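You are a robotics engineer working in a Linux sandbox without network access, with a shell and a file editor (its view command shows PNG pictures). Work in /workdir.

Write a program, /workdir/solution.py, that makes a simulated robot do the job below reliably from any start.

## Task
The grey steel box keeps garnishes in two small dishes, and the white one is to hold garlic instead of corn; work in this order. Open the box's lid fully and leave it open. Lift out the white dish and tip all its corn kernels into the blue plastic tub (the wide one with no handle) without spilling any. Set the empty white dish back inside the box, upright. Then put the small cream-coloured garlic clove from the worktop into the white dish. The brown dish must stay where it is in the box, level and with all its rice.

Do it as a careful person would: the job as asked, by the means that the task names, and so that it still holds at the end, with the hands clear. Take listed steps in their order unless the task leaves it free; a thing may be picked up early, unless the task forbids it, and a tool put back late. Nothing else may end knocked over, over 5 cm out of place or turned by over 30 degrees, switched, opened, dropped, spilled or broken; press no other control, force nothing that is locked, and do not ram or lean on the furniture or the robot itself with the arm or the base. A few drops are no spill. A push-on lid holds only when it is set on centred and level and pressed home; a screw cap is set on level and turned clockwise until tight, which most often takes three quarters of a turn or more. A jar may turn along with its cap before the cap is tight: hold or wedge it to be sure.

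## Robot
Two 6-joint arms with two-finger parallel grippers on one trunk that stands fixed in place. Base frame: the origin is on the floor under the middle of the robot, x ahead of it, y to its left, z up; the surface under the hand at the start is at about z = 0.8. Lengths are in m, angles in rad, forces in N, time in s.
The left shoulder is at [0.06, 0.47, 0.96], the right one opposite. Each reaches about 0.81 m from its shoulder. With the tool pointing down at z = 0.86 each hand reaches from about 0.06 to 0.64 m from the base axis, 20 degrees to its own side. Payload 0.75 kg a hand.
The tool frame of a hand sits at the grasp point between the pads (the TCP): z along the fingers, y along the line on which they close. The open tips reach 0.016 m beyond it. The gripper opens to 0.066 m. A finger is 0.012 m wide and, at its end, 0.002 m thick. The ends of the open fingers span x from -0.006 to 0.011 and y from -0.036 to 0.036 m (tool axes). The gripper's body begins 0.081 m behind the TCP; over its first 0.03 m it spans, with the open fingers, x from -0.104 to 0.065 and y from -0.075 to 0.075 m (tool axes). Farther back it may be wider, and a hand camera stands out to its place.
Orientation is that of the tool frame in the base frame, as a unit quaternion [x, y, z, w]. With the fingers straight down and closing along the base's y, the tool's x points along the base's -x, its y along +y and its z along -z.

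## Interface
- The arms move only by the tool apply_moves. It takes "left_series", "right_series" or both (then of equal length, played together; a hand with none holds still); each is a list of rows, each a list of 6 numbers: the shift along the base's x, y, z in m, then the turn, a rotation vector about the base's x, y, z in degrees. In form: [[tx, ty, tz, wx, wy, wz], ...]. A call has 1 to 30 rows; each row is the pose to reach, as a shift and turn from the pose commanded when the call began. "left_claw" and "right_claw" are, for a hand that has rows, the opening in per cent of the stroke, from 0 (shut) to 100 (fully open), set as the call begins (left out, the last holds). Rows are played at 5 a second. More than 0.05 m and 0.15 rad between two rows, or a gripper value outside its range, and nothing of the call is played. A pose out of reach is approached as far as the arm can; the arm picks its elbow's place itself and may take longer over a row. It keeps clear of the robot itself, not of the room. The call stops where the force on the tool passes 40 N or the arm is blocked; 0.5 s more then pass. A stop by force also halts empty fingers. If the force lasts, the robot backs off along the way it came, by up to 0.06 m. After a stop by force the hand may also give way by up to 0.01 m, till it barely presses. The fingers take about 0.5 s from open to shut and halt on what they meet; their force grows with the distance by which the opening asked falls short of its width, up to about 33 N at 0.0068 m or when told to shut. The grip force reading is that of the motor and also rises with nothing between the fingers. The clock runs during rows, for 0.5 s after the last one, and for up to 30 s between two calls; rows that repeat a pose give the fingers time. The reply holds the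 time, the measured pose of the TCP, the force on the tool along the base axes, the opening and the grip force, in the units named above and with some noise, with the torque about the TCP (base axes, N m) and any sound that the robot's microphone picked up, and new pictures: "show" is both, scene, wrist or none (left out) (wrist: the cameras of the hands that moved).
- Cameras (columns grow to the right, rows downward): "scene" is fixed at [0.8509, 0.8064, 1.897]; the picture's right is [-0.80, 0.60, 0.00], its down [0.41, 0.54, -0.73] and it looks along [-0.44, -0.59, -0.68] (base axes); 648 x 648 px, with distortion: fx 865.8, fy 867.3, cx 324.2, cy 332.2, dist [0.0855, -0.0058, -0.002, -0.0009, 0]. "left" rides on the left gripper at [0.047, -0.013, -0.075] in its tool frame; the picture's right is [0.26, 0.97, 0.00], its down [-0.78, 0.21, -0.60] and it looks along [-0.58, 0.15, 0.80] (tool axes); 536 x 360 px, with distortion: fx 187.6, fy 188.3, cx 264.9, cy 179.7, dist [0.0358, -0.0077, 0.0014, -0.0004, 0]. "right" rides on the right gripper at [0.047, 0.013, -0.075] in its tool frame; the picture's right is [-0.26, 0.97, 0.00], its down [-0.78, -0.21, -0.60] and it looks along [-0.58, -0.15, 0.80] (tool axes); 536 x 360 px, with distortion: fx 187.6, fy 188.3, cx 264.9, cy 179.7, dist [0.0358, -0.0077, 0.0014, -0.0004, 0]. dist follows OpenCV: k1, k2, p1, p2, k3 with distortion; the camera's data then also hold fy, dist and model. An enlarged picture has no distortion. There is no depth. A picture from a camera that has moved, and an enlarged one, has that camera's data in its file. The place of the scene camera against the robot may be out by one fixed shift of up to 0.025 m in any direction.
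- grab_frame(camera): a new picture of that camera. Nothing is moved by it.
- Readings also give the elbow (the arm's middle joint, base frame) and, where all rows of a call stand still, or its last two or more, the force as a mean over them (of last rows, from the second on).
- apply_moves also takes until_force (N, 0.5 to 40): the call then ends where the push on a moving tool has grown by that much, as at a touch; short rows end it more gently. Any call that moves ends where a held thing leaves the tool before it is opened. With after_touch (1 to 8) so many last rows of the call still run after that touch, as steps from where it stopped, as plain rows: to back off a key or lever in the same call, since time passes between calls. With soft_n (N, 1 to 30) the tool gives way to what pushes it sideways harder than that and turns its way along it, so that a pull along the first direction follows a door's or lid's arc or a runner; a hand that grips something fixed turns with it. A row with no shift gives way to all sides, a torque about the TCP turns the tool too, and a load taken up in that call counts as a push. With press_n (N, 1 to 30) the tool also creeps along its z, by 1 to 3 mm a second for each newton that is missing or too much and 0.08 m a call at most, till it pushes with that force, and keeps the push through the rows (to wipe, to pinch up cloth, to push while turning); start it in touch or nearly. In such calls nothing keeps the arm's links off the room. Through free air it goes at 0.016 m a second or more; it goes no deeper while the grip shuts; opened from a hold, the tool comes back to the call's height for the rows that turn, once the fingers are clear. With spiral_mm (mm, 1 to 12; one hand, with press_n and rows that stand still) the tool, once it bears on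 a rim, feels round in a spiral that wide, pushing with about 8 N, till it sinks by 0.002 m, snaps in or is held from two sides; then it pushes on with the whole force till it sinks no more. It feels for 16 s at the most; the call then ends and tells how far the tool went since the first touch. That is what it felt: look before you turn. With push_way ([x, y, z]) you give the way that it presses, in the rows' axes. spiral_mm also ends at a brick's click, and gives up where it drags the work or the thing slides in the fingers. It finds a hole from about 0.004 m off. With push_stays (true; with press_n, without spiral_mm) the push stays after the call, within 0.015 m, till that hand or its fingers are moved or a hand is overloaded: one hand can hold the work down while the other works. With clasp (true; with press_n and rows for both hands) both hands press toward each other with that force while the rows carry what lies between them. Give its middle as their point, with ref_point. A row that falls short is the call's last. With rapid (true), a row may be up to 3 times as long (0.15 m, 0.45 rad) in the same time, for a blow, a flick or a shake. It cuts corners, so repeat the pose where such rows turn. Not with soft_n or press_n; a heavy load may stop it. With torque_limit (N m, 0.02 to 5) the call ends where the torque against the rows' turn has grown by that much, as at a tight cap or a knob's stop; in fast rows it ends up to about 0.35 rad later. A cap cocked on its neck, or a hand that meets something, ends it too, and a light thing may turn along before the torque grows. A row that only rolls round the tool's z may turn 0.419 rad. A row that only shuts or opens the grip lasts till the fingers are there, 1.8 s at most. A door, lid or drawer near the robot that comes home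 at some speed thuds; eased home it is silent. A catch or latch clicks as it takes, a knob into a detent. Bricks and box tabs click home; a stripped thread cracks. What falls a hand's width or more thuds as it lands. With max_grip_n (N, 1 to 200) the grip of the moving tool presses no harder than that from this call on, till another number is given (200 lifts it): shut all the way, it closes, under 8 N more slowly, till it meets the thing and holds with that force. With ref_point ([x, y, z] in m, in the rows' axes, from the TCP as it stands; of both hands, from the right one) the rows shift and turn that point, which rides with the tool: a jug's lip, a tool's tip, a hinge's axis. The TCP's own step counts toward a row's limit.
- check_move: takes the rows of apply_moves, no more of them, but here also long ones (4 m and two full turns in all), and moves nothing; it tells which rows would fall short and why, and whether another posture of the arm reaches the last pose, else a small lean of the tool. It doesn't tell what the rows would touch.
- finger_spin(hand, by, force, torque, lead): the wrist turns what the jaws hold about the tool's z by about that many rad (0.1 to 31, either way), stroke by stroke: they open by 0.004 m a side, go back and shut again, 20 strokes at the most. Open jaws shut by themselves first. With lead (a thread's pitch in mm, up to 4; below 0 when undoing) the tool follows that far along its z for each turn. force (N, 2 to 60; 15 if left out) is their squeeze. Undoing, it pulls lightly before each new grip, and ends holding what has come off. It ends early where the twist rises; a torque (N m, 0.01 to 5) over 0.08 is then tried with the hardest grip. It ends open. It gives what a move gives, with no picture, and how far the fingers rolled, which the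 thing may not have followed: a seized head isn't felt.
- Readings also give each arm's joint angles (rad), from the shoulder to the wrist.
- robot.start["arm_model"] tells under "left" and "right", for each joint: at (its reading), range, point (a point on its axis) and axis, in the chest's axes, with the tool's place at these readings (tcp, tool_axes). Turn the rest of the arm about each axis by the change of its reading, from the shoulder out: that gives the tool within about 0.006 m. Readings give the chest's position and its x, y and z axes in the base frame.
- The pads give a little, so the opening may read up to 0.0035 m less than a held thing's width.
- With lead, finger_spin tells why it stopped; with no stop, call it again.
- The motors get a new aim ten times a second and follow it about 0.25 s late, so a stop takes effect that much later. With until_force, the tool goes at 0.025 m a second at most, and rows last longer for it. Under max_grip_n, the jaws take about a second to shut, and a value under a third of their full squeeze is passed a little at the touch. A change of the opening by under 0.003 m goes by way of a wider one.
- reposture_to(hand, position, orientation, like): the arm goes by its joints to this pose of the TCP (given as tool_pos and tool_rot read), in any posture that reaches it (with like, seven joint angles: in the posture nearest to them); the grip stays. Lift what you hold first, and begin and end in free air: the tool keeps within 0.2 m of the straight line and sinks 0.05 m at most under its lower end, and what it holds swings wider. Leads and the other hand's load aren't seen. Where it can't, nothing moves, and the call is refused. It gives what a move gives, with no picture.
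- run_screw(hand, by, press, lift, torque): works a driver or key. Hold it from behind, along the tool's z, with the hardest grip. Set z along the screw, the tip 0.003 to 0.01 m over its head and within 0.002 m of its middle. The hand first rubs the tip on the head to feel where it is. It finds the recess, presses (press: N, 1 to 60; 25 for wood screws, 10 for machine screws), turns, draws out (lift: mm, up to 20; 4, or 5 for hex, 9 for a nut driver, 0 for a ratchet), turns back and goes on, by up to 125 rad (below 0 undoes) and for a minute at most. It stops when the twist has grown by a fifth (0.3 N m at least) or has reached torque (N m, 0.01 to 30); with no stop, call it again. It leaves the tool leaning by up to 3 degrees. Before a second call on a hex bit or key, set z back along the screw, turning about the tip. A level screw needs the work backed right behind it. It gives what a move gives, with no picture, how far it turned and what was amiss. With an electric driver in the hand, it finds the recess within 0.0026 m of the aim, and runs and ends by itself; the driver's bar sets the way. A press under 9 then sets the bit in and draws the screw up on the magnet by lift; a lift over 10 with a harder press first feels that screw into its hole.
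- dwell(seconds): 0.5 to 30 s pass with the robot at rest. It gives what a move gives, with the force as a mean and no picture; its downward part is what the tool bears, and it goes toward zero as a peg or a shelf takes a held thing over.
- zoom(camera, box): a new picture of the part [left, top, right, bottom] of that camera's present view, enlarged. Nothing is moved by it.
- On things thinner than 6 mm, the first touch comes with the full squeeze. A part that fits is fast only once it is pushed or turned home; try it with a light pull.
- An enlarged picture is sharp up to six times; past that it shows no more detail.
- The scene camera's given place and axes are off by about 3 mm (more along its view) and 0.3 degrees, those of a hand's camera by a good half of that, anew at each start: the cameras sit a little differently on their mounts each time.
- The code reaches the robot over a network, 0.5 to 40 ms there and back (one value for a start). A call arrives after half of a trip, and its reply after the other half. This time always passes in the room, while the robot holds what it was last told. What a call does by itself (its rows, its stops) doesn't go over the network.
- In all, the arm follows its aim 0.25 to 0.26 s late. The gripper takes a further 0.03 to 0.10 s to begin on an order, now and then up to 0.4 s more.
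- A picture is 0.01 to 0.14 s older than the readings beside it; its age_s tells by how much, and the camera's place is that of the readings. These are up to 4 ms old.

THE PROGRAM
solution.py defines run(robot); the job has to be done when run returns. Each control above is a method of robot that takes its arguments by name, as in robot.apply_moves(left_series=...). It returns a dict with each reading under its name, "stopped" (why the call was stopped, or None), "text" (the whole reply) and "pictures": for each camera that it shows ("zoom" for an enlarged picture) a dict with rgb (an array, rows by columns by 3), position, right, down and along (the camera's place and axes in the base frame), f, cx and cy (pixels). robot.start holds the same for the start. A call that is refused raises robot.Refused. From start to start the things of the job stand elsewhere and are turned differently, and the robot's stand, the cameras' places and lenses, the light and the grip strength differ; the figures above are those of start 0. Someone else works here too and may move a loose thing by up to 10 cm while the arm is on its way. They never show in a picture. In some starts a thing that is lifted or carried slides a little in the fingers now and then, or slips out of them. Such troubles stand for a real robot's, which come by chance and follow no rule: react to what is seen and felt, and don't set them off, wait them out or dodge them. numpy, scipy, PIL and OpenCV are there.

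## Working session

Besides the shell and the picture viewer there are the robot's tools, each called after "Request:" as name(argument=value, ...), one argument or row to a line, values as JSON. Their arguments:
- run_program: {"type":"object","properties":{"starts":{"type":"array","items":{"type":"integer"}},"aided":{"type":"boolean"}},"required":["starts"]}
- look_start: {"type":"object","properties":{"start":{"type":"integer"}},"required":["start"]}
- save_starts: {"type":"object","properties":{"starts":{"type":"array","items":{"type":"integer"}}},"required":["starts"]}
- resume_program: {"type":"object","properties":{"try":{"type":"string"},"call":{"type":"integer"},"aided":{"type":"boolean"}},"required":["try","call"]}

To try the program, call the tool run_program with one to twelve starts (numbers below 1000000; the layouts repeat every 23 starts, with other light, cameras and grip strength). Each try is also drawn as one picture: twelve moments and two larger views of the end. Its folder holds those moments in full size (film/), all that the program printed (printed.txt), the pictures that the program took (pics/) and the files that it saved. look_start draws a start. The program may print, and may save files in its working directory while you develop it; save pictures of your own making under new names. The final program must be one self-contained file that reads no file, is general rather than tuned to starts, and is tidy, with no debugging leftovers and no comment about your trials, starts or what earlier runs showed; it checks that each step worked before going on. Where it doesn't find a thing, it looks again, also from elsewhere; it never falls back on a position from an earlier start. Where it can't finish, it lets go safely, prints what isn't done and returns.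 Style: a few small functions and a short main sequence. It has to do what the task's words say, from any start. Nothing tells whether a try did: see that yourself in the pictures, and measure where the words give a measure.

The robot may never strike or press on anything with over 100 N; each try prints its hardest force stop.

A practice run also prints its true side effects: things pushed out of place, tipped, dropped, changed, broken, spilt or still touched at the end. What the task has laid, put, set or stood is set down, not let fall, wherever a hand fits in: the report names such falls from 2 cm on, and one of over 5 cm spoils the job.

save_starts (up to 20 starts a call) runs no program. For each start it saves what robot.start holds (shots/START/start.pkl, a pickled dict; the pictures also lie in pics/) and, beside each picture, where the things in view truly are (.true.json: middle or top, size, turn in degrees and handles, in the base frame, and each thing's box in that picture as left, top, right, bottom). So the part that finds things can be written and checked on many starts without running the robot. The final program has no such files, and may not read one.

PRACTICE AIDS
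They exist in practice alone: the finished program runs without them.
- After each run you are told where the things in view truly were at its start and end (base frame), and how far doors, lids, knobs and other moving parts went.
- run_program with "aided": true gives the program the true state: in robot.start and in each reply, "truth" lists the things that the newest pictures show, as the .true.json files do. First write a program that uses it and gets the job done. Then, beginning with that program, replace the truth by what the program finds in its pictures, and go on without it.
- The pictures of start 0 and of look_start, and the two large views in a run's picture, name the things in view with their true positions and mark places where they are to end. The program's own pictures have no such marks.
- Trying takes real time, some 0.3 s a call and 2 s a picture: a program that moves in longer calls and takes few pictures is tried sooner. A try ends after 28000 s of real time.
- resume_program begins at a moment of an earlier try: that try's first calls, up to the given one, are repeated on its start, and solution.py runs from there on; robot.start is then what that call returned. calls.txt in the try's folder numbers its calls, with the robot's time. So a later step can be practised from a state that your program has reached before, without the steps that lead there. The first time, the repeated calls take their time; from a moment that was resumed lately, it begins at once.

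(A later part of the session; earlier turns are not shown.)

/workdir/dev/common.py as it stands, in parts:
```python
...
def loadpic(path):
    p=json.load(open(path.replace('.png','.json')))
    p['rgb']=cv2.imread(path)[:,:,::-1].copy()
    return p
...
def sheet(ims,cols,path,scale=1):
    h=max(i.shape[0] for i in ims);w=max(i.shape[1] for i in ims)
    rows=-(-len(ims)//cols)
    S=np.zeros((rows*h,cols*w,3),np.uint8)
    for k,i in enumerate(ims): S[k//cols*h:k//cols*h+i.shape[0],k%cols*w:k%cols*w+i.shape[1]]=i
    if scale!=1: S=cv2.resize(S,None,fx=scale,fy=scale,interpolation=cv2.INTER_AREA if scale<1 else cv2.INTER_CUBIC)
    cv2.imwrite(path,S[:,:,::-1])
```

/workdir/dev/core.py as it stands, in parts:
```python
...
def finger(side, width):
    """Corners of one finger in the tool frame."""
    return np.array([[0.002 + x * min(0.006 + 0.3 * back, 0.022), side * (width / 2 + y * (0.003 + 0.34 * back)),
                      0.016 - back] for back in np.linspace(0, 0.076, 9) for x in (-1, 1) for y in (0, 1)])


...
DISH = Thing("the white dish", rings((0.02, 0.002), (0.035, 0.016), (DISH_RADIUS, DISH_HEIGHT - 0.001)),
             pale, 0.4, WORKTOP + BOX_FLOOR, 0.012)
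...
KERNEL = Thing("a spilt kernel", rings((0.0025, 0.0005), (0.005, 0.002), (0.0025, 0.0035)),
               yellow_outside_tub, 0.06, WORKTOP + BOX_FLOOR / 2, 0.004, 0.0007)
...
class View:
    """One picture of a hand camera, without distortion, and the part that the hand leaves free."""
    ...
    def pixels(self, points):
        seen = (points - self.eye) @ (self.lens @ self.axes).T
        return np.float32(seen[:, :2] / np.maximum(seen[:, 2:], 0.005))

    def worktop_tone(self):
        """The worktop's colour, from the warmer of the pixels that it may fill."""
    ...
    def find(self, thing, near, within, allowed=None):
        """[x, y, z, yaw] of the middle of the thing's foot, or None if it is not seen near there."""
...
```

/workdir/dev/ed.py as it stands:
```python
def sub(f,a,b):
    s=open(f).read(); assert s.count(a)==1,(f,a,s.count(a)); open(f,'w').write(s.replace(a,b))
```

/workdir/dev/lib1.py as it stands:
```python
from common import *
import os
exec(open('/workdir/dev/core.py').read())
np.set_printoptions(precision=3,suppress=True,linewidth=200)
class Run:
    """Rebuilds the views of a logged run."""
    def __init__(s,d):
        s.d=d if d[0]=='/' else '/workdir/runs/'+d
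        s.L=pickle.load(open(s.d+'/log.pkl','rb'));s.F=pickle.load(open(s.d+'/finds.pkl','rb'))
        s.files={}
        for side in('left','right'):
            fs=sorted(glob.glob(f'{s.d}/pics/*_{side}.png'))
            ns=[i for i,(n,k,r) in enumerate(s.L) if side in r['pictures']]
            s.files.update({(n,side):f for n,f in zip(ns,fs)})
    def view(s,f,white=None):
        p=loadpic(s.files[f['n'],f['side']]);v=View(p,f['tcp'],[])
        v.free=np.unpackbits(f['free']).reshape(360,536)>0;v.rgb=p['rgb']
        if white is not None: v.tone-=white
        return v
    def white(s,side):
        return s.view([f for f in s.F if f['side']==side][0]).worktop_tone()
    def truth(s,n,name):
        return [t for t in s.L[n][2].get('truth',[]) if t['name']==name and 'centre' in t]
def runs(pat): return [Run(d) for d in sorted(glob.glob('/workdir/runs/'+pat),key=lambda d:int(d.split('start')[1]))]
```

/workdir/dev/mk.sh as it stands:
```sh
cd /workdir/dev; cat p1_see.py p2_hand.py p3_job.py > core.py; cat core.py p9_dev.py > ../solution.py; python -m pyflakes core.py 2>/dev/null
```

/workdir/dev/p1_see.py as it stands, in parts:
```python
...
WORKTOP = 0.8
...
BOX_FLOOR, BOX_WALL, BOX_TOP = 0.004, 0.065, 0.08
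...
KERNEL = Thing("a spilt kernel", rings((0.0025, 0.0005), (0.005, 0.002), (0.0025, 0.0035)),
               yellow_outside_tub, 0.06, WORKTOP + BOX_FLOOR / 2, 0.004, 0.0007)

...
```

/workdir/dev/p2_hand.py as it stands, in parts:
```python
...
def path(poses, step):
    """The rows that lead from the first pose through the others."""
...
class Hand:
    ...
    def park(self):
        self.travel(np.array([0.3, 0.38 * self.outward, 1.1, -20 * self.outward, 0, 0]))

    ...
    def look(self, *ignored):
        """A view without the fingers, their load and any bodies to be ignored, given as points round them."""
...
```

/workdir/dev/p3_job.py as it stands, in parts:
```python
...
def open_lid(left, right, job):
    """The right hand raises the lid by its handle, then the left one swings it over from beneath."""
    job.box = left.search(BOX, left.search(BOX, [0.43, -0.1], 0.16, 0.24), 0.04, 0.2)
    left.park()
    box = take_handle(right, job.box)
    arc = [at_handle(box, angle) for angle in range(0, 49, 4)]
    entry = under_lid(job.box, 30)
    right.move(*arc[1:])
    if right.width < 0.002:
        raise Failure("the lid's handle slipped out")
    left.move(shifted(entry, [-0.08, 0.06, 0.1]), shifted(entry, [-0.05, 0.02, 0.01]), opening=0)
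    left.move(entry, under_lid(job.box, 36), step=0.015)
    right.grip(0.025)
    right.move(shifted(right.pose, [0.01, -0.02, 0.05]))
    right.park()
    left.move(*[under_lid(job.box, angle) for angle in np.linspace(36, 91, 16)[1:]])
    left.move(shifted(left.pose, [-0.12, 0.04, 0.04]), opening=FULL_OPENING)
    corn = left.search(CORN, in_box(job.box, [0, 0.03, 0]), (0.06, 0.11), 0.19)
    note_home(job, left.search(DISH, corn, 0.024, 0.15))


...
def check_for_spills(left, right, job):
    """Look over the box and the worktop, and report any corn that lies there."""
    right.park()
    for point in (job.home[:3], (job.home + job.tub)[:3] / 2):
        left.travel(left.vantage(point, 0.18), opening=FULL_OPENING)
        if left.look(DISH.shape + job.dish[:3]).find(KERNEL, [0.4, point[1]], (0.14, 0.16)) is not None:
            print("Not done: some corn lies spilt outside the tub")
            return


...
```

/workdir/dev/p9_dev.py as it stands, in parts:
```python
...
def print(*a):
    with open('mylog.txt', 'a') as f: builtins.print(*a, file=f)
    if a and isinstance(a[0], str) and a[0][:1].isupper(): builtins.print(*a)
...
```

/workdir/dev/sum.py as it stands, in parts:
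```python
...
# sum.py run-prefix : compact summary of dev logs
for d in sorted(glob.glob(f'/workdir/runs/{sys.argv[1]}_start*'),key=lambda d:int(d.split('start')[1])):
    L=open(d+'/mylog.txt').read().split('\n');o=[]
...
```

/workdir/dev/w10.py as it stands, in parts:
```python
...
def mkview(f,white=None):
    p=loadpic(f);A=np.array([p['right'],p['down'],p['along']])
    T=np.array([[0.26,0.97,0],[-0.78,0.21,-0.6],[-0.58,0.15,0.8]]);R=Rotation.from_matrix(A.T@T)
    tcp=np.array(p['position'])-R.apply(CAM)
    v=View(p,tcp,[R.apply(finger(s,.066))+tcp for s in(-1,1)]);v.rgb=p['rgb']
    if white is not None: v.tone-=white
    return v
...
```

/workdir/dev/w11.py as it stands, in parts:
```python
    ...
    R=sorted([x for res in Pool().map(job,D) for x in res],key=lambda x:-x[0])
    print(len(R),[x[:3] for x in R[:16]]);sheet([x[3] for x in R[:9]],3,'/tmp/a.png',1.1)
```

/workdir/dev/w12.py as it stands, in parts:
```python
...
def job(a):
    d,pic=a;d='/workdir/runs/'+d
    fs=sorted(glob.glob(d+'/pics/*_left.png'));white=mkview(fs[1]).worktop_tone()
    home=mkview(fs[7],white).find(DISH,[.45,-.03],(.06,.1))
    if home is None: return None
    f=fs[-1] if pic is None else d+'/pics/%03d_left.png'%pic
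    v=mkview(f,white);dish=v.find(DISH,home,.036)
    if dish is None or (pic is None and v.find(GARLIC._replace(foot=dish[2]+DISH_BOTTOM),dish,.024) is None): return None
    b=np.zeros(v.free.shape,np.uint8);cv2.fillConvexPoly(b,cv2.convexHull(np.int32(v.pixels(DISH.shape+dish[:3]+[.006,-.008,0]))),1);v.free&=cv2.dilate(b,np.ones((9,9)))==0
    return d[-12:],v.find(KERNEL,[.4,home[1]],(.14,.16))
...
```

Request:
run_program(
  starts=[236,237,238,239,240,241,242,243,244,245,246,247],
)

```text
start 236: the program ran to its end; ended at 226 s after 160 calls; force stops 0; side effects: none; picture: runs/045_start236/film.png
truly, at the start (base frame, m): cash box lid middle [0.429, -0.12, 0.873], turned to -0.0 degrees (shut 0.0, open 100.0); plastic tub middle [0.437, 0.136, 0.845], turned -13.0 degrees; garlic clove middle [0.297, 0.082, 0.807], turned -27.0 degrees; cash box hook middle [0.331, -0.131, 0.834], turned to 80.0 degrees (shut 0.0, open 80.0); cash box middle [0.43, -0.12, 0.832], turned -90.0 degrees; press lever middle [0.65, -0.1, 0.997], turned to 115.0 degrees (shut -14.0, open 115.0); press plate middle [0.647, 0.215, 0.933], turned to 105.0 degrees (shut 0.0, open 105.0)
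truly, at the end (base frame, m): cash box lid middle [0.54, -0.12, 0.953], turned to 100.0 degrees (shut 0.0, open 100.0); dip dish middle [0.419, -0.065, 0.819], turned -85.0 degrees; plastic tub middle [0.437, 0.136, 0.845], turned -13.0 degrees; cash box top [0.427, -0.121, 0.804], turned -89.0 degrees; garlic clove middle [0.419, -0.065, 0.818], turned -1.0 degrees; dip dish middle [0.428, -0.181, 0.819], turned -89.0 degrees; cash box hook middle [0.328, -0.133, 0.834], turned to 80.0 degrees (shut 0.0, open 80.0); plastic cup middle [0.57, -0.45, 0.854], turned -90.0 degrees; cash box middle [0.427, -0.121, 0.832], turned -89.0 degrees; press plate middle [0.647, 0.215, 0.933], turned to 105.0 degrees (shut 0.0, open 105.0); enamel mug middle [0.57, -0.59, 0.84], turned -70.0 degrees; kitchen scale middle [0.63, 0.42, 0.809], turned -90.0 degrees
truly, parts that move: cash box lid turns from 0 (shut) to 100 (open) degrees: -0 at the start, -0 to 100 on the way, 100 at the end; cash box hook turns from 0 (shut) to 80 (open) degrees: 80 at the start, 80 to 80 on the way, 80 at the end; press lever turns from -14 (shut) to 115 (open) degrees: 115 at the start, 115 to 115 on the way, 115 at the end; press plate turns from 0 (shut) to 105 (open) degrees: 105 at the start, 105 to 105 on the way, 105 at the end; kitchen scale tare button slides from 0 (shut) to 2 (open) mm: -0 at the start, -0 to -0 on the way, -0 at the end

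start 237: the program ran to its end; ended at 264 s after 211 calls; force stops 0; side effects: none; picture: runs/045_start237/film.png
truly, at the start (base frame, m): cash box lid middle [0.429, -0.07, 0.873], turned to -0.0 degrees (shut 0.0, open 100.0); plastic tub middle [0.308, 0.249, 0.845], turned -85.0 degrees; garlic clove middle [0.278, 0.128, 0.807], turned -91.0 degrees; cash box hook middle [0.331, -0.081, 0.834], turned to 80.0 degrees (shut 0.0, open 80.0); cash box middle [0.43, -0.07, 0.832], turned -90.0 degrees; press lever middle [0.65, -0.05, 0.997], turned to 115.0 degrees (shut -14.0, open 115.0)
truly, at the end (base frame, m): cash box lid middle [0.552, -0.069, 0.953], turned to 100.0 degrees (shut 0.0, open 100.0); dip dish middle [0.439, -0.007, 0.819], turned -82.0 degrees; plastic tub middle [0.308, 0.249, 0.845], turned -85.0 degrees; cash box top [0.439, -0.071, 0.804], turned -89.0 degrees; garlic clove middle [0.44, -0.008, 0.818], turned -95.0 degrees; dip dish middle [0.439, -0.131, 0.819], turned -89.0 degrees; plastic cup middle [0.57, -0.4, 0.854], turned -90.0 degrees; press plate middle [0.647, 0.265, 0.933], turned to 105.0 degrees (shut 0.0, open 105.0); cash box hook middle [0.34, -0.083, 0.834], turned to 80.0 degrees (shut 0.0, open 80.0); enamel mug middle [0.57, -0.54, 0.84], turned -70.0 degrees; cash box middle [0.439, -0.071, 0.832], turned -89.0 degrees; kitchen scale middle [0.63, 0.47, 0.809], turned -90.0 degrees
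truly, parts that move: cash box lid turns from 0 (shut) to 100 (open) degrees: -0 at the start, -0 to 100 on the way, 100 at the end; cash box hook turns from 0 (shut) to 80 (open) degrees: 80 at the start, 80 to 80 on the way, 80 at the end; press lever turns from -14 (shut) to 115 (open) degrees: 115 at the start, 115 to 115 on the way, 115 at the end; press plate turns from 0 (shut) to 105 (open) degrees: 105 at the start, 105 to 105 on the way, 105 at the end; kitchen scale tare button slides from 0 (shut) to 2 (open) mm: -0 at the start, -0 to -0 on the way, -0 at the end

start 238: the program ran to its end; ended at 233 s after 162 calls; force stops 1, the hardest at 40 N; side effects: none; picture: runs/045_start238/film.png
truly, at the start (base frame, m): cash box lid middle [0.429, -0.12, 0.873], turned to -0.0 degrees (shut 0.0, open 100.0); plastic tub middle [0.358, 0.152, 0.845], turned -93.0 degrees; garlic clove middle [0.252, 0.089, 0.807], turned 47.0 degrees; cash box hook middle [0.331, -0.131, 0.834], turned to 80.0 degrees (shut 0.0, open 80.0); cash box middle [0.43, -0.12, 0.832], turned -90.0 degrees; press lever middle [0.65, -0.1, 0.997], turned to 115.0 degrees (shut -14.0, open 115.0); press plate middle [0.647, 0.215, 0.933], turned to 105.0 degrees (shut 0.0, open 105.0)
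truly, at the end (base frame, m): cash box lid middle [0.545, -0.122, 0.953], turned to 100.0 degrees (shut 0.0, open 100.0); dip dish middle [0.428, -0.063, 0.819], turned -86.0 degrees; plastic tub middle [0.358, 0.152, 0.845], turned -93.0 degrees; cash box top [0.432, -0.122, 0.804], turned -90.0 degrees; garlic clove middle [0.429, -0.057, 0.818], turned 7.0 degrees; dip dish middle [0.432, -0.183, 0.819], turned -90.0 degrees; cash box hook middle [0.332, -0.133, 0.834], turned to 80.0 degrees (shut 0.0, open 80.0); plastic cup middle [0.57, -0.45, 0.854], turned -90.0 degrees; cash box middle [0.432, -0.122, 0.832], turned -90.0 degrees; press plate middle [0.647, 0.215, 0.933], turned to 105.0 degrees (shut 0.0, open 105.0); enamel mug middle [0.57, -0.59, 0.84], turned -70.0 degrees; kitchen scale middle [0.63, 0.42, 0.809], turned -90.0 degrees
truly, parts that move: cash box lid turns from 0 (shut) to 100 (open) degrees: -0 at the start, -0 to 100 on the way, 100 at the end; cash box hook turns from 0 (shut) to 80 (open) degrees: 80 at the start, 80 to 80 on the way, 80 at the end; press lever turns from -14 (shut) to 115 (open) degrees: 115 at the start, 115 to 115 on the way, 115 at the end; press plate turns from 0 (shut) to 105 (open) degrees: 105 at the start, 105 to 105 on the way, 105 at the end; kitchen scale tare button slides from 0 (shut) to 2 (open) mm: -0 at the start, -0 to -0 on the way, -0 at the end

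start 239: the program ran to its end; ended at 279 s after 216 calls; force stops 0; side effects: none; picture: runs/045_start239/film.png
truly, at the start (base frame, m): cash box lid middle [0.429, -0.07, 0.873], turned to -0.0 degrees (shut 0.0, open 100.0); plastic tub middle [0.367, 0.228, 0.845], turned 58.0 degrees; garlic clove middle [0.283, 0.078, 0.807], turned 143.0 degrees; cash box hook middle [0.331, -0.081, 0.834], turned to 80.0 degrees (shut 0.0, open 80.0); cash box middle [0.43, -0.07, 0.832], turned -90.0 degrees; press lever middle [0.65, -0.05, 0.997], turned to 115.0 degrees (shut -14.0, open 115.0); press plate middle [0.647, 0.265, 0.933], turned to 105.0 degrees (shut 0.0, open 105.0)
truly, at the end (base frame, m): cash box lid middle [0.544, -0.072, 0.953], turned to 100.0 degrees (shut 0.0, open 100.0); dip dish middle [0.426, -0.02, 0.819], turned -97.0 degrees; plastic tub middle [0.367, 0.228, 0.845], turned 58.0 degrees; cash box top [0.431, -0.073, 0.804], turned -90.0 degrees; garlic clove middle [0.428, -0.02, 0.818], turned -170.0 degrees; dip dish middle [0.432, -0.133, 0.819], turned -90.0 degrees; plastic cup middle [0.57, -0.4, 0.854], turned -90.0 degrees; press plate middle [0.647, 0.265, 0.933], turned to 105.0 degrees (shut 0.0, open 105.0); cash box hook middle [0.332, -0.084, 0.834], turned to 80.0 degrees (shut 0.0, open 80.0); enamel mug middle [0.57, -0.54, 0.84], turned -70.0 degrees; cash box middle [0.431, -0.073, 0.832], turned -90.0 degrees; kitchen scale middle [0.63, 0.47, 0.809], turned -90.0 degrees
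truly, parts that move: cash box lid turns from 0 (shut) to 100 (open) degrees: -0 at the start, -0 to 100 on the way, 100 at the end; cash box hook turns from 0 (shut) to 80 (open) degrees: 80 at the start, 80 to 80 on the way, 80 at the end; press lever turns from -14 (shut) to 115 (open) degrees: 115 at the start, 115 to 115 on the way, 115 at the end; press plate turns from 0 (shut) to 105 (open) degrees: 105 at the start, 105 to 105 on the way, 105 at the end; kitchen scale tare button slides from 0 (shut) to 2 (open) mm: -0 at the start, -0 to -0 on the way, -0 at the end
Trouble: the fingers did not get down to the dish

start 240: the program ran to its end; ended at 282 s after 191 calls; force stops 0; side effects: none; picture: runs/045_start240/film.png
truly, at the start (base frame, m): cash box lid middle [0.429, -0.17, 0.873], turned to -0.0 degrees (shut 0.0, open 100.0); plastic tub middle [0.451, 0.193, 0.845], turned -93.0 degrees; garlic clove middle [0.253, 0.08, 0.807], turned -1.0 degrees; cash box hook middle [0.331, -0.181, 0.834], turned to 80.0 degrees (shut 0.0, open 80.0); cash box middle [0.43, -0.17, 0.832], turned -90.0 degrees; press lever middle [0.65, -0.15, 0.997], turned to 115.0 degrees (shut -14.0, open 115.0); press plate middle [0.647, 0.165, 0.933], turned to 105.0 degrees (shut 0.0, open 105.0)
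truly, at the end (base frame, m): cash box lid middle [0.541, -0.172, 0.953], turned to 100.0 degrees (shut 0.0, open 100.0); dip dish middle [0.432, -0.111, 0.819], turned -83.0 degrees; plastic tub middle [0.451, 0.193, 0.845], turned -93.0 degrees; cash box top [0.428, -0.173, 0.804], turned -89.0 degrees; garlic clove middle [0.43, -0.115, 0.819], turned 48.0 degrees; dip dish middle [0.429, -0.233, 0.819], turned -89.0 degrees; cash box hook middle [0.328, -0.185, 0.834], turned to 80.0 degrees (shut 0.0, open 80.0); cash box middle [0.428, -0.173, 0.832], turned -89.0 degrees; plastic cup middle [0.57, -0.5, 0.854], turned -90.0 degrees; press lever middle [0.65, -0.15, 0.997], turned to 115.0 degrees (shut -14.0, open 115.0); kitchen scale middle [0.63, 0.37, 0.809], turned -90.0 degrees; press plate middle [0.647, 0.165, 0.933], turned to 105.0 degrees (shut 0.0, open 105.0); enamel mug middle [0.57, -0.64, 0.84], turned -70.0 degrees
truly, parts that move: cash box lid turns from 0 (shut) to 100 (open) degrees: -0 at the start, -0 to 100 on the way, 100 at the end; cash box hook turns from 0 (shut) to 80 (open) degrees: 80 at the start, 80 to 80 on the way, 80 at the end; press lever turns from -14 (shut) to 115 (open) degrees: 115 at the start, 115 to 115 on the way, 115 at the end; press plate turns from 0 (shut) to 105 (open) degrees: 105 at the start, 105 to 105 on the way, 105 at the end; kitchen scale tare button slides from 0 (shut) to 2 (open) mm: -0 at the start, -0 to -0 on the way, -0 at the end
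Trouble: the garlic is no longer where it was

start 241: the program ran to its end; ended at 213 s after 159 calls; force stops 0; side effects: none; picture: runs/045_start241/film.png
truly, at the start (base frame, m): cash box lid middle [0.429, -0.07, 0.873], turned to -0.0 degrees (shut 0.0, open 100.0); plastic tub middle [0.398, 0.319, 0.845], turned 39.0 degrees; garlic clove middle [0.32, 0.084, 0.807], turned -147.0 degrees; cash box hook middle [0.331, -0.081, 0.834], turned to 80.0 degrees (shut 0.0, open 80.0); cash box middle [0.43, -0.07, 0.832], turned -90.0 degrees; press lever middle [0.65, -0.05, 0.997], turned to 115.0 degrees (shut -14.0, open 115.0); press plate middle [0.647, 0.265, 0.933], turned to 105.0 degrees (shut 0.0, open 105.0)
truly, at the end (base frame, m): cash box lid middle [0.542, -0.073, 0.953], turned to 100.0 degrees (shut 0.0, open 100.0); dip dish middle [0.431, -0.011, 0.819], turned -90.0 degrees; plastic tub middle [0.398, 0.319, 0.845], turned 39.0 degrees; cash box top [0.429, -0.073, 0.804], turned -89.0 degrees; garlic clove middle [0.436, -0.021, 0.819], turned 178.0 degrees; dip dish middle [0.429, -0.133, 0.819], turned -90.0 degrees; plastic cup middle [0.57, -0.4, 0.854], turned -90.0 degrees; press plate middle [0.647, 0.265, 0.933], turned to 105.0 degrees (shut 0.0, open 105.0); enamel mug middle [0.57, -0.54, 0.84], turned -70.0 degrees; cash box hook middle [0.33, -0.085, 0.834], turned to 80.0 degrees (shut 0.0, open 80.0); cash box middle [0.429, -0.073, 0.832], turned -89.0 degrees; kitchen scale middle [0.63, 0.47, 0.809], turned -90.0 degrees
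truly, parts that move: cash box lid turns from 0 (shut) to 100 (open) degrees: -0 at the start, -0 to 100 on the way, 100 at the end; cash box hook turns from 0 (shut) to 80 (open) degrees: 80 at the start, 80 to 80 on the way, 80 at the end; press lever turns from -14 (shut) to 115 (open) degrees: 115 at the start, 115 to 115 on the way, 115 at the end; press plate turns from 0 (shut) to 105 (open) degrees: 105 at the start, 105 to 105 on the way, 105 at the end; kitchen scale tare button slides from 0 (shut) to 2 (open) mm: -0 at the start, -0 to -0 on the way, -0 at the end

start 242: the program ran to its end; ended at 227 s after 161 calls; force stops 2, the hardest at 40 N; side effects: none; picture: runs/045_start242/film.png
truly, at the start (base frame, m): cash box lid middle [0.429, -0.17, 0.873], turned to -0.0 degrees (shut 0.0, open 100.0); plastic tub middle [0.374, 0.176, 0.845], turned -26.0 degrees; garlic clove middle [0.32, 0.0, 0.807], turned 30.0 degrees; cash box hook middle [0.331, -0.181, 0.834], turned to 80.0 degrees (shut 0.0, open 80.0); cash box middle [0.43, -0.17, 0.832], turned -90.0 degrees; press lever middle [0.65, -0.15, 0.997], turned to 115.0 degrees (shut -14.0, open 115.0); kitchen scale tare button middle [0.544, 0.315, 0.819], slid to -0.0 (shut 0.0, open 0.002)
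truly, at the end (base frame, m): cash box lid middle [0.547, -0.169, 0.953], turned to 100.0 degrees (shut 0.0, open 100.0); dip dish middle [0.434, -0.118, 0.819], turned -96.0 degrees; plastic tub middle [0.374, 0.176, 0.845], turned -26.0 degrees; cash box top [0.433, -0.17, 0.804], turned -89.0 degrees; garlic clove middle [0.435, -0.112, 0.819], turned 73.0 degrees; dip dish middle [0.434, -0.231, 0.819], turned -90.0 degrees; cash box hook middle [0.334, -0.182, 0.834], turned to 80.0 degrees (shut 0.0, open 80.0); cash box middle [0.433, -0.17, 0.832], turned -89.0 degrees; plastic cup middle [0.57, -0.5, 0.854], turned -90.0 degrees; press lever middle [0.65, -0.15, 0.997], turned to 115.0 degrees (shut -14.0, open 115.0); press plate middle [0.647, 0.165, 0.933], turned to 105.0 degrees (shut 0.0, open 105.0); kitchen scale middle [0.63, 0.37, 0.809], turned -90.0 degrees; enamel mug middle [0.57, -0.64, 0.84], turned -70.0 degrees
truly, parts that move: cash box lid turns from 0 (shut) to 100 (open) degrees: -0 at the start, -0 to 100 on the way, 100 at the end; cash box hook turns from 0 (shut) to 80 (open) degrees: 80 at the start, 80 to 80 on the way, 80 at the end; press lever turns from -14 (shut) to 115 (open) degrees: 115 at the start, 115 to 115 on the way, 115 at the end; kitchen scale tare button slides from 0 (shut) to 2 (open) mm: -0 at the start, -0 to -0 on the way, -0 at the end; press plate turns from 0 (shut) to 105 (open) degrees: 105 at the start, 105 to 105 on the way, 105 at the end
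Not done: some corn lies spilt outside the tub

start 243: the program ran to its end; ended at 226 s after 166 calls; force stops 0; side effects: none; picture: runs/045_start243/film.png
truly, at the start (base frame, m): cash box lid middle [0.429, -0.07, 0.873], turned to -0.0 degrees (shut 0.0, open 100.0); plastic tub middle [0.437, 0.161, 0.845], turned 32.0 degrees; garlic clove middle [0.262, 0.003, 0.807], turned 32.0 degrees; cash box hook middle [0.331, -0.081, 0.834], turned to 80.0 degrees (shut 0.0, open 80.0); cash box middle [0.43, -0.07, 0.832], turned -90.0 degrees; press lever middle [0.65, -0.05, 0.997], turned to 115.0 degrees (shut -14.0, open 115.0)
truly, at the end (base frame, m): cash box lid middle [0.543, -0.069, 0.953], turned to 100.0 degrees (shut 0.0, open 100.0); dip dish middle [0.429, -0.008, 0.819], turned -80.0 degrees; plastic tub middle [0.437, 0.161, 0.845], turned 32.0 degrees; cash box top [0.43, -0.069, 0.804], turned -90.0 degrees; garlic clove middle [0.429, -0.006, 0.819], turned 63.0 degrees; dip dish middle [0.43, -0.129, 0.819], turned -90.0 degrees; plastic cup middle [0.57, -0.4, 0.854], turned -90.0 degrees; press plate middle [0.647, 0.265, 0.933], turned to 105.0 degrees (shut 0.0, open 105.0); enamel mug middle [0.57, -0.54, 0.84], turned -70.0 degrees; cash box hook middle [0.33, -0.08, 0.834], turned to 80.0 degrees (shut 0.0, open 80.0); cash box middle [0.43, -0.069, 0.832], turned -90.0 degrees; kitchen scale middle [0.63, 0.47, 0.809], turned -90.0 degrees
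truly, parts that move: cash box lid turns from 0 (shut) to 100 (open) degrees: -0 at the start, -0 to 100 on the way, 100 at the end; cash box hook turns from 0 (shut) to 80 (open) degrees: 80 at the start, 80 to 80 on the way, 80 at the end; press lever turns from -14 (shut) to 115 (open) degrees: 115 at the start, 115 to 115 on the way, 115 at the end; press plate turns from 0 (shut) to 105 (open) degrees: 105 at the start, 105 to 105 on the way, 105 at the end; kitchen scale tare button slides from 0 (shut) to 2 (open) mm: -0 at the start, -0 to -0 on the way, -0 at the end

start 244: the program ran to its end; ended at 331 s after 239 calls; force stops 0; side effects: none; picture: runs/045_start244/film.png
truly, at the start (base frame, m): cash box lid middle [0.479, -0.12, 0.873], turned to -0.0 degrees (shut 0.0, open 100.0); plastic tub middle [0.414, 0.251, 0.845], turned 60.0 degrees; garlic clove middle [0.34, 0.011, 0.807], turned 62.0 degrees; cash box hook middle [0.381, -0.131, 0.834], turned to 80.0 degrees (shut 0.0, open 80.0); cash box middle [0.48, -0.12, 0.832], turned -90.0 degrees
truly, at the end (base frame, m): cash box lid middle [0.601, -0.119, 0.953], turned to 100.0 degrees (shut 0.0, open 100.0); dip dish middle [0.489, -0.064, 0.819], turned -147.0 degrees; plastic tub middle [0.414, 0.251, 0.845], turned 60.0 degrees; cash box top [0.488, -0.117, 0.804], turned -91.0 degrees; garlic clove middle [0.49, -0.065, 0.819], turned 115.0 degrees; dip dish middle [0.486, -0.177, 0.819], turned -91.0 degrees; cash box hook middle [0.388, -0.126, 0.834], turned to 80.0 degrees (shut 0.0, open 80.0); kitchen scale tare button middle [0.594, 0.365, 0.819], slid to -0.0 (shut 0.0, open 0.002); plastic cup middle [0.62, -0.45, 0.854], turned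 -90.0 degrees; cash box middle [0.488, -0.117, 0.832], turned -91.0 degrees
truly, parts that move: cash box lid turns from 0 (shut) to 100 (open) degrees: -0 at the start, -0 to 100 on the way, 100 at the end; cash box hook turns from 0 (shut) to 80 (open) degrees: 80 at the start, 80 to 80 on the way, 80 at the end; kitchen scale tare button slides from 0 (shut) to 2 (open) mm: -0 at the start, -0 to -0 on the way, -0 at the end; press lever turns from -14 (shut) to 115 (open) degrees: 115 at the start, 115 to 115 on the way, 115 at the end; press plate turns from 0 (shut) to 105 (open) degrees: 105 at the start, 105 to 105 on the way, 105 at the end
Trouble: what the left hand held slipped out
Trouble: the white dish is not back in the box and empty

start 245: the program ran to its end; ended at 260 s after 190 calls; force stops 0; side effects: none; picture: runs/045_start245/film.png
truly, at the start (base frame, m): cash box lid middle [0.429, -0.17, 0.873], turned to -0.0 degrees (shut 0.0, open 100.0); plastic tub middle [0.32, 0.188, 0.845], turned -143.0 degrees; garlic clove middle [0.325, -0.006, 0.807], turned 134.0 degrees; cash box hook middle [0.331, -0.181, 0.834], turned to 80.0 degrees (shut 0.0, open 80.0); cash box middle [0.43, -0.17, 0.832], turned -90.0 degrees; press lever middle [0.65, -0.15, 0.997], turned to 115.0 degrees (shut -14.0, open 115.0); press plate middle [0.647, 0.165, 0.933], turned to 105.0 degrees (shut 0.0, open 105.0)
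truly, at the end (base frame, m): cash box lid middle [0.543, -0.172, 0.953], turned to 100.0 degrees (shut 0.0, open 100.0); dip dish middle [0.43, -0.119, 0.819], turned -96.0 degrees; plastic tub middle [0.32, 0.188, 0.845], turned -143.0 degrees; cash box top [0.429, -0.173, 0.804], turned -90.0 degrees; garlic clove middle [0.429, -0.123, 0.818], turned 165.0 degrees; dip dish middle [0.43, -0.233, 0.819], turned -90.0 degrees; cash box hook middle [0.33, -0.184, 0.834], turned to 80.0 degrees (shut 0.0, open 80.0); cash box middle [0.429, -0.173, 0.832], turned -90.0 degrees; plastic cup middle [0.57, -0.5, 0.854], turned -90.0 degrees; press lever middle [0.65, -0.15, 0.997], turned to 115.0 degrees (shut -14.0, open 115.0); kitchen scale middle [0.63, 0.37, 0.809], turned -90.0 degrees; press plate middle [0.647, 0.165, 0.933], turned to 105.0 degrees (shut 0.0, open 105.0); enamel mug middle [0.57, -0.64, 0.84], turned -70.0 degrees
truly, parts that move: cash box lid turns from 0 (shut) to 100 (open) degrees: -0 at the start, -0 to 100 on the way, 100 at the end; cash box hook turns from 0 (shut) to 80 (open) degrees: 80 at the start, 80 to 80 on the way, 80 at the end; press lever turns from -14 (shut) to 115 (open) degrees: 115 at the start, 115 to 115 on the way, 115 at the end; press plate turns from 0 (shut) to 105 (open) degrees: 105 at the start, 105 to 105 on the way, 105 at the end; kitchen scale tare button slides from 0 (shut) to 2 (open) mm: -0 at the start, -0 to -0 on the way, -0 at the end

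start 246: the program ran to its end; ended at 243 s after 181 calls; force stops 0; side effects: none; picture: runs/045_start246/film.png
truly, at the start (base frame, m): cash box lid middle [0.429, -0.12, 0.873], turned to -0.0 degrees (shut 0.0, open 100.0); plastic tub middle [0.434, 0.171, 0.845], turned -60.0 degrees; garlic clove middle [0.303, -0.099, 0.807], turned -74.0 degrees; cash box hook middle [0.331, -0.131, 0.834], turned to 80.0 degrees (shut 0.0, open 80.0); cash box middle [0.43, -0.12, 0.832], turned -90.0 degrees; press lever middle [0.65, -0.1, 0.997], turned to 115.0 degrees (shut -14.0, open 115.0); press plate middle [0.647, 0.215, 0.933], turned to 105.0 degrees (shut 0.0, open 105.0)
truly, at the end (base frame, m): cash box lid middle [0.543, -0.122, 0.953], turned to 100.0 degrees (shut 0.0, open 100.0); dip dish middle [0.428, -0.067, 0.819], turned -90.0 degrees; plastic tub middle [0.434, 0.171, 0.845], turned -60.0 degrees; cash box top [0.43, -0.122, 0.804], turned -90.0 degrees; garlic clove middle [0.43, -0.067, 0.819], turned 22.0 degrees; dip dish middle [0.429, -0.182, 0.819], turned -90.0 degrees; cash box hook middle [0.33, -0.132, 0.834], turned to 80.0 degrees (shut 0.0, open 80.0); kitchen scale tare button middle [0.544, 0.365, 0.819], slid to -0.0 (shut 0.0, open 0.002); plastic cup middle [0.57, -0.45, 0.854], turned -90.0 degrees; cash box middle [0.43, -0.122, 0.832], turned -90.0 degrees; press plate middle [0.647, 0.215, 0.933], turned to 105.0 degrees (shut 0.0, open 105.0); enamel mug middle [0.57, -0.59, 0.84], turned -70.0 degrees; kitchen scale middle [0.63, 0.42, 0.809], turned -90.0 degrees
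truly, parts that move: cash box lid turns from 0 (shut) to 100 (open) degrees: -0 at the start, -0 to 100 on the way, 100 at the end; cash box hook turns from 0 (shut) to 80 (open) degrees: 80 at the start, 80 to 80 on the way, 80 at the end; press lever turns from -14 (shut) to 115 (open) degrees: 115 at the start, 115 to 115 on the way, 115 at the end; press plate turns from 0 (shut) to 105 (open) degrees: 105 at the start, 105 to 105 on the way, 105 at the end; kitchen scale tare button slides from 0 (shut) to 2 (open) mm: -0 at the start, -0 to -0 on the way, -0 at the end

start 247: the program ran to its end; ended at 212 s after 158 calls; force stops 0; side effects: none; picture: runs/045_start247/film.png
truly, at the start (base frame, m): cash box lid middle [0.429, -0.07, 0.873], turned to -0.0 degrees (shut 0.0, open 100.0); plastic tub middle [0.331, 0.301, 0.845], turned -51.0 degrees; garlic clove middle [0.328, 0.102, 0.807], turned 99.0 degrees; cash box hook middle [0.331, -0.081, 0.834], turned to 80.0 degrees (shut 0.0, open 80.0); cash box middle [0.43, -0.07, 0.832], turned -90.0 degrees; press lever middle [0.65, -0.05, 0.997], turned to 115.0 degrees (shut -14.0, open 115.0)
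truly, at the end (base frame, m): cash box lid middle [0.542, -0.072, 0.953], turned to 100.0 degrees (shut 0.0, open 100.0); dip dish middle [0.425, -0.013, 0.819], turned -81.0 degrees; plastic tub middle [0.331, 0.301, 0.845], turned -51.0 degrees; cash box top [0.429, -0.073, 0.804], turned -90.0 degrees; garlic clove middle [0.429, -0.017, 0.818], turned 75.0 degrees; dip dish middle [0.429, -0.133, 0.819], turned -90.0 degrees; plastic cup middle [0.57, -0.4, 0.854], turned -90.0 degrees; kitchen scale tare button middle [0.544, 0.415, 0.819], slid to -0.0 (shut 0.0, open 0.002); press plate middle [0.647, 0.265, 0.933], turned to 105.0 degrees (shut 0.0, open 105.0); cash box hook middle [0.329, -0.084, 0.834], turned to 80.0 degrees (shut 0.0, open 80.0); enamel mug middle [0.57, -0.54, 0.84], turned -70.0 degrees; cash box middle [0.429, -0.073, 0.832], turned -90.0 degrees; kitchen scale middle [0.63, 0.47, 0.809], turned -90.0 degrees
truly, parts that move: cash box lid turns from 0 (shut) to 100 (open) degrees: -0 at the start, -0 to 100 on the way, 100 at the end; cash box hook turns from 0 (shut) to 80 (open) degrees: 80 at the start, 80 to 80 on the way, 80 at the end; press lever turns from -14 (shut) to 115 (open) degrees: 115 at the start, 115 to 115 on the way, 115 at the end; kitchen scale tare button slides from 0 (shut) to 2 (open) mm: -0 at the start, -0 to -0 on the way, -0 at the end; press plate turns from 0 (shut) to 105 (open) degrees: 105 at the start, 105 to 105 on the way, 105 at the end
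```

```bash
cd /workdir/dev; cat > w13.py <<'EOF'
from lib1 import *
import sys
ims=[]
for d in sorted(glob.glob(f'/workdir/runs/{sys.argv[1]}_start*')):
    fs=sorted(glob.glob(d+'/pics/*_left.png'))
    for f in fs[-2:]:
        a=cv2.imread(f)[:190,50:450,::-1].copy();cv2.putText(a,d[-3:]+' '+os.path.basename(f)[:3],(4,16),0,.5,(0,255,0),1);ims.append(a)
sheet(ims,4,'/tmp/a.png')
EOF
python w13.py 045; for s in 238 242; do echo $s; grep -n -i -B1 -A1 "stop" ../runs/045_start$s/calls.txt | cut -c1-200; done; tail -8 ../runs/045_start242/calls.txt | cut -c1-160
```

```text
238
242
154 209.9 s apply_moves
155 209.9 s grab_frame
156 210.4 s grab_frame
157 213.8 s apply_moves
158 217.9 s apply_moves
159 217.9 s grab_frame
160 225.7 s apply_moves
161 226.8 s apply_moves
```

View /tmp/a.png

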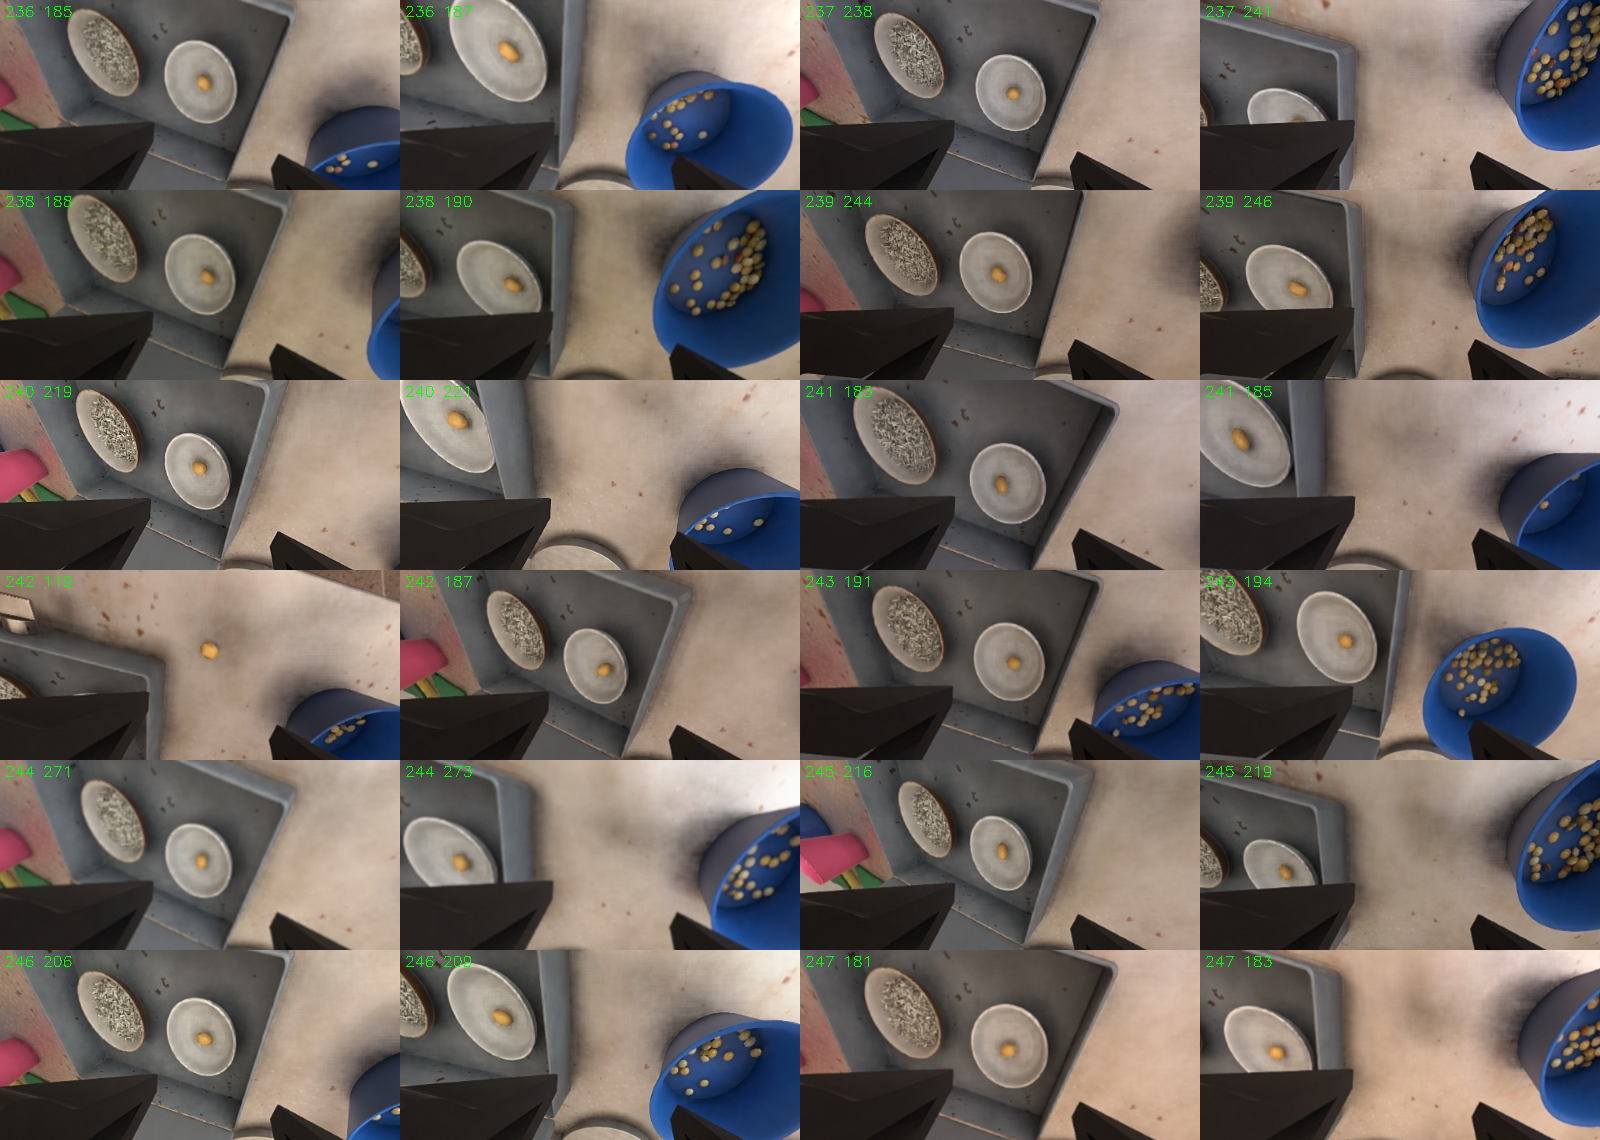

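```bash
cd /workdir/dev && cat > w14.py <<'EOF'
from w10 import *
d='/workdir/runs/045_start242'
fs=sorted(glob.glob(d+'/pics/*_left.png'));white=mkview(fs[1]).worktop_tone()
home=mkview(fs[7],white).find(DISH,[.45,-.08],(.06,.1))
fr=sorted(glob.glob(d+'/pics/*_right.png'));wr=None
v=mkview(fs[-1],white);dish=v.find(DISH,home,.036);print(home,dish)
p=loadpic(fr[-1]);A=np.array([p['right'],p['down'],p['along']]);T=np.array([[-0.26,0.97,0],[-0.78,-0.21,-0.6],[-0.58,-0.15,0.8]]);R=Rotation.from_matrix(A.T@T)
tcp=np.array(p['position'])-R.apply([.047,.013,-.075]);vr=View(p,tcp,[R.apply(finger(s,.066))+tcp for s in(-1,1)]);vr.tone-=View(loadpic(fr[1]),tcp,[]).worktop_tone()
dr=vr.find(DISH,home,.036);print('right',dr)
b=np.zeros(v.free.shape,np.uint8);cv2.fillConvexPoly(b,cv2.convexHull(np.int32(v.pixels(DISH.shape+dr[:3]))),1);v.free&=cv2.dilate(b,np.ones((9,9)))==0
k=v.find(KERNEL,[.4,home[1]],(.14,.16));print(k)
im=cv2.undistort(v.rgb,v.lens,np.array([0.0358,-0.0077,0.0014,-0.0004,0]));raw=im.copy();im[~v.free]//=2
if k is not None: cv2.circle(im,tuple(np.int32(v.pixels(k[None,:3])[0])),10,(0,255,0),1)
sheet([raw,im],2,'/tmp/a.png',1.3)
EOF
python w14.py; ls ../runs/045_start242; head -5 ../runs/045_start242/calls.txt
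```

```text
[ 0.426 -0.12   0.813  2.464] [ 0.427 -0.123  0.812  1.118]
right [ 0.426 -0.127  0.805  3.955]
[ 0.427 -0.241  0.802  0.758]
calls.txt
film
film.png
pics
printed.txt
solution.py
1 1.8 s apply_moves
2 4.3 s apply_moves
3 8.4 s apply_moves
4 8.4 s grab_frame
5 10.4 s apply_moves
```

View /tmp/a.png

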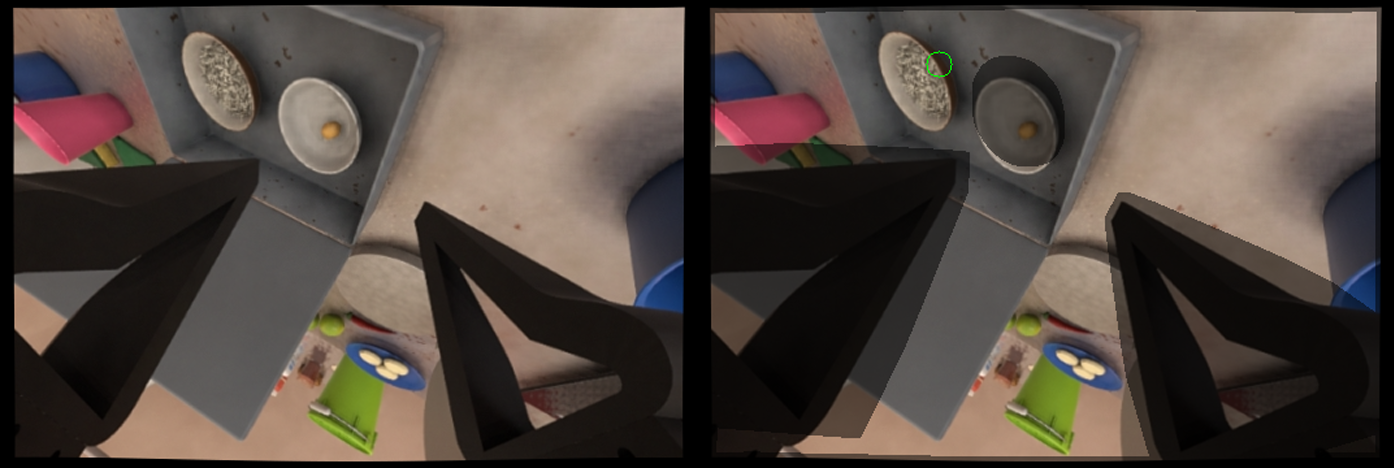

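```bash
cd /workdir/dev && python - <<'EOF'
from ed import sub
sub('p1_see.py','yellow_outside_tub, 0.06, WORKTOP + BOX_FLOOR / 2','yellow_outside_tub, 0.08, WORKTOP + BOX_FLOOR / 2')
sub('p3_job.py','''    right.park()
    for point in (job.home''','''    dishes = [DISH.shape + place[:3] for place in (job.dish, job.brown_dish)]
    right.park()
    for point in (job.home''')
sub('p3_job.py','left.look(DISH.shape + job.dish[:3]).find','left.look(*dishes).find')
EOF
sh mk.sh
```

```text
(no output)
```

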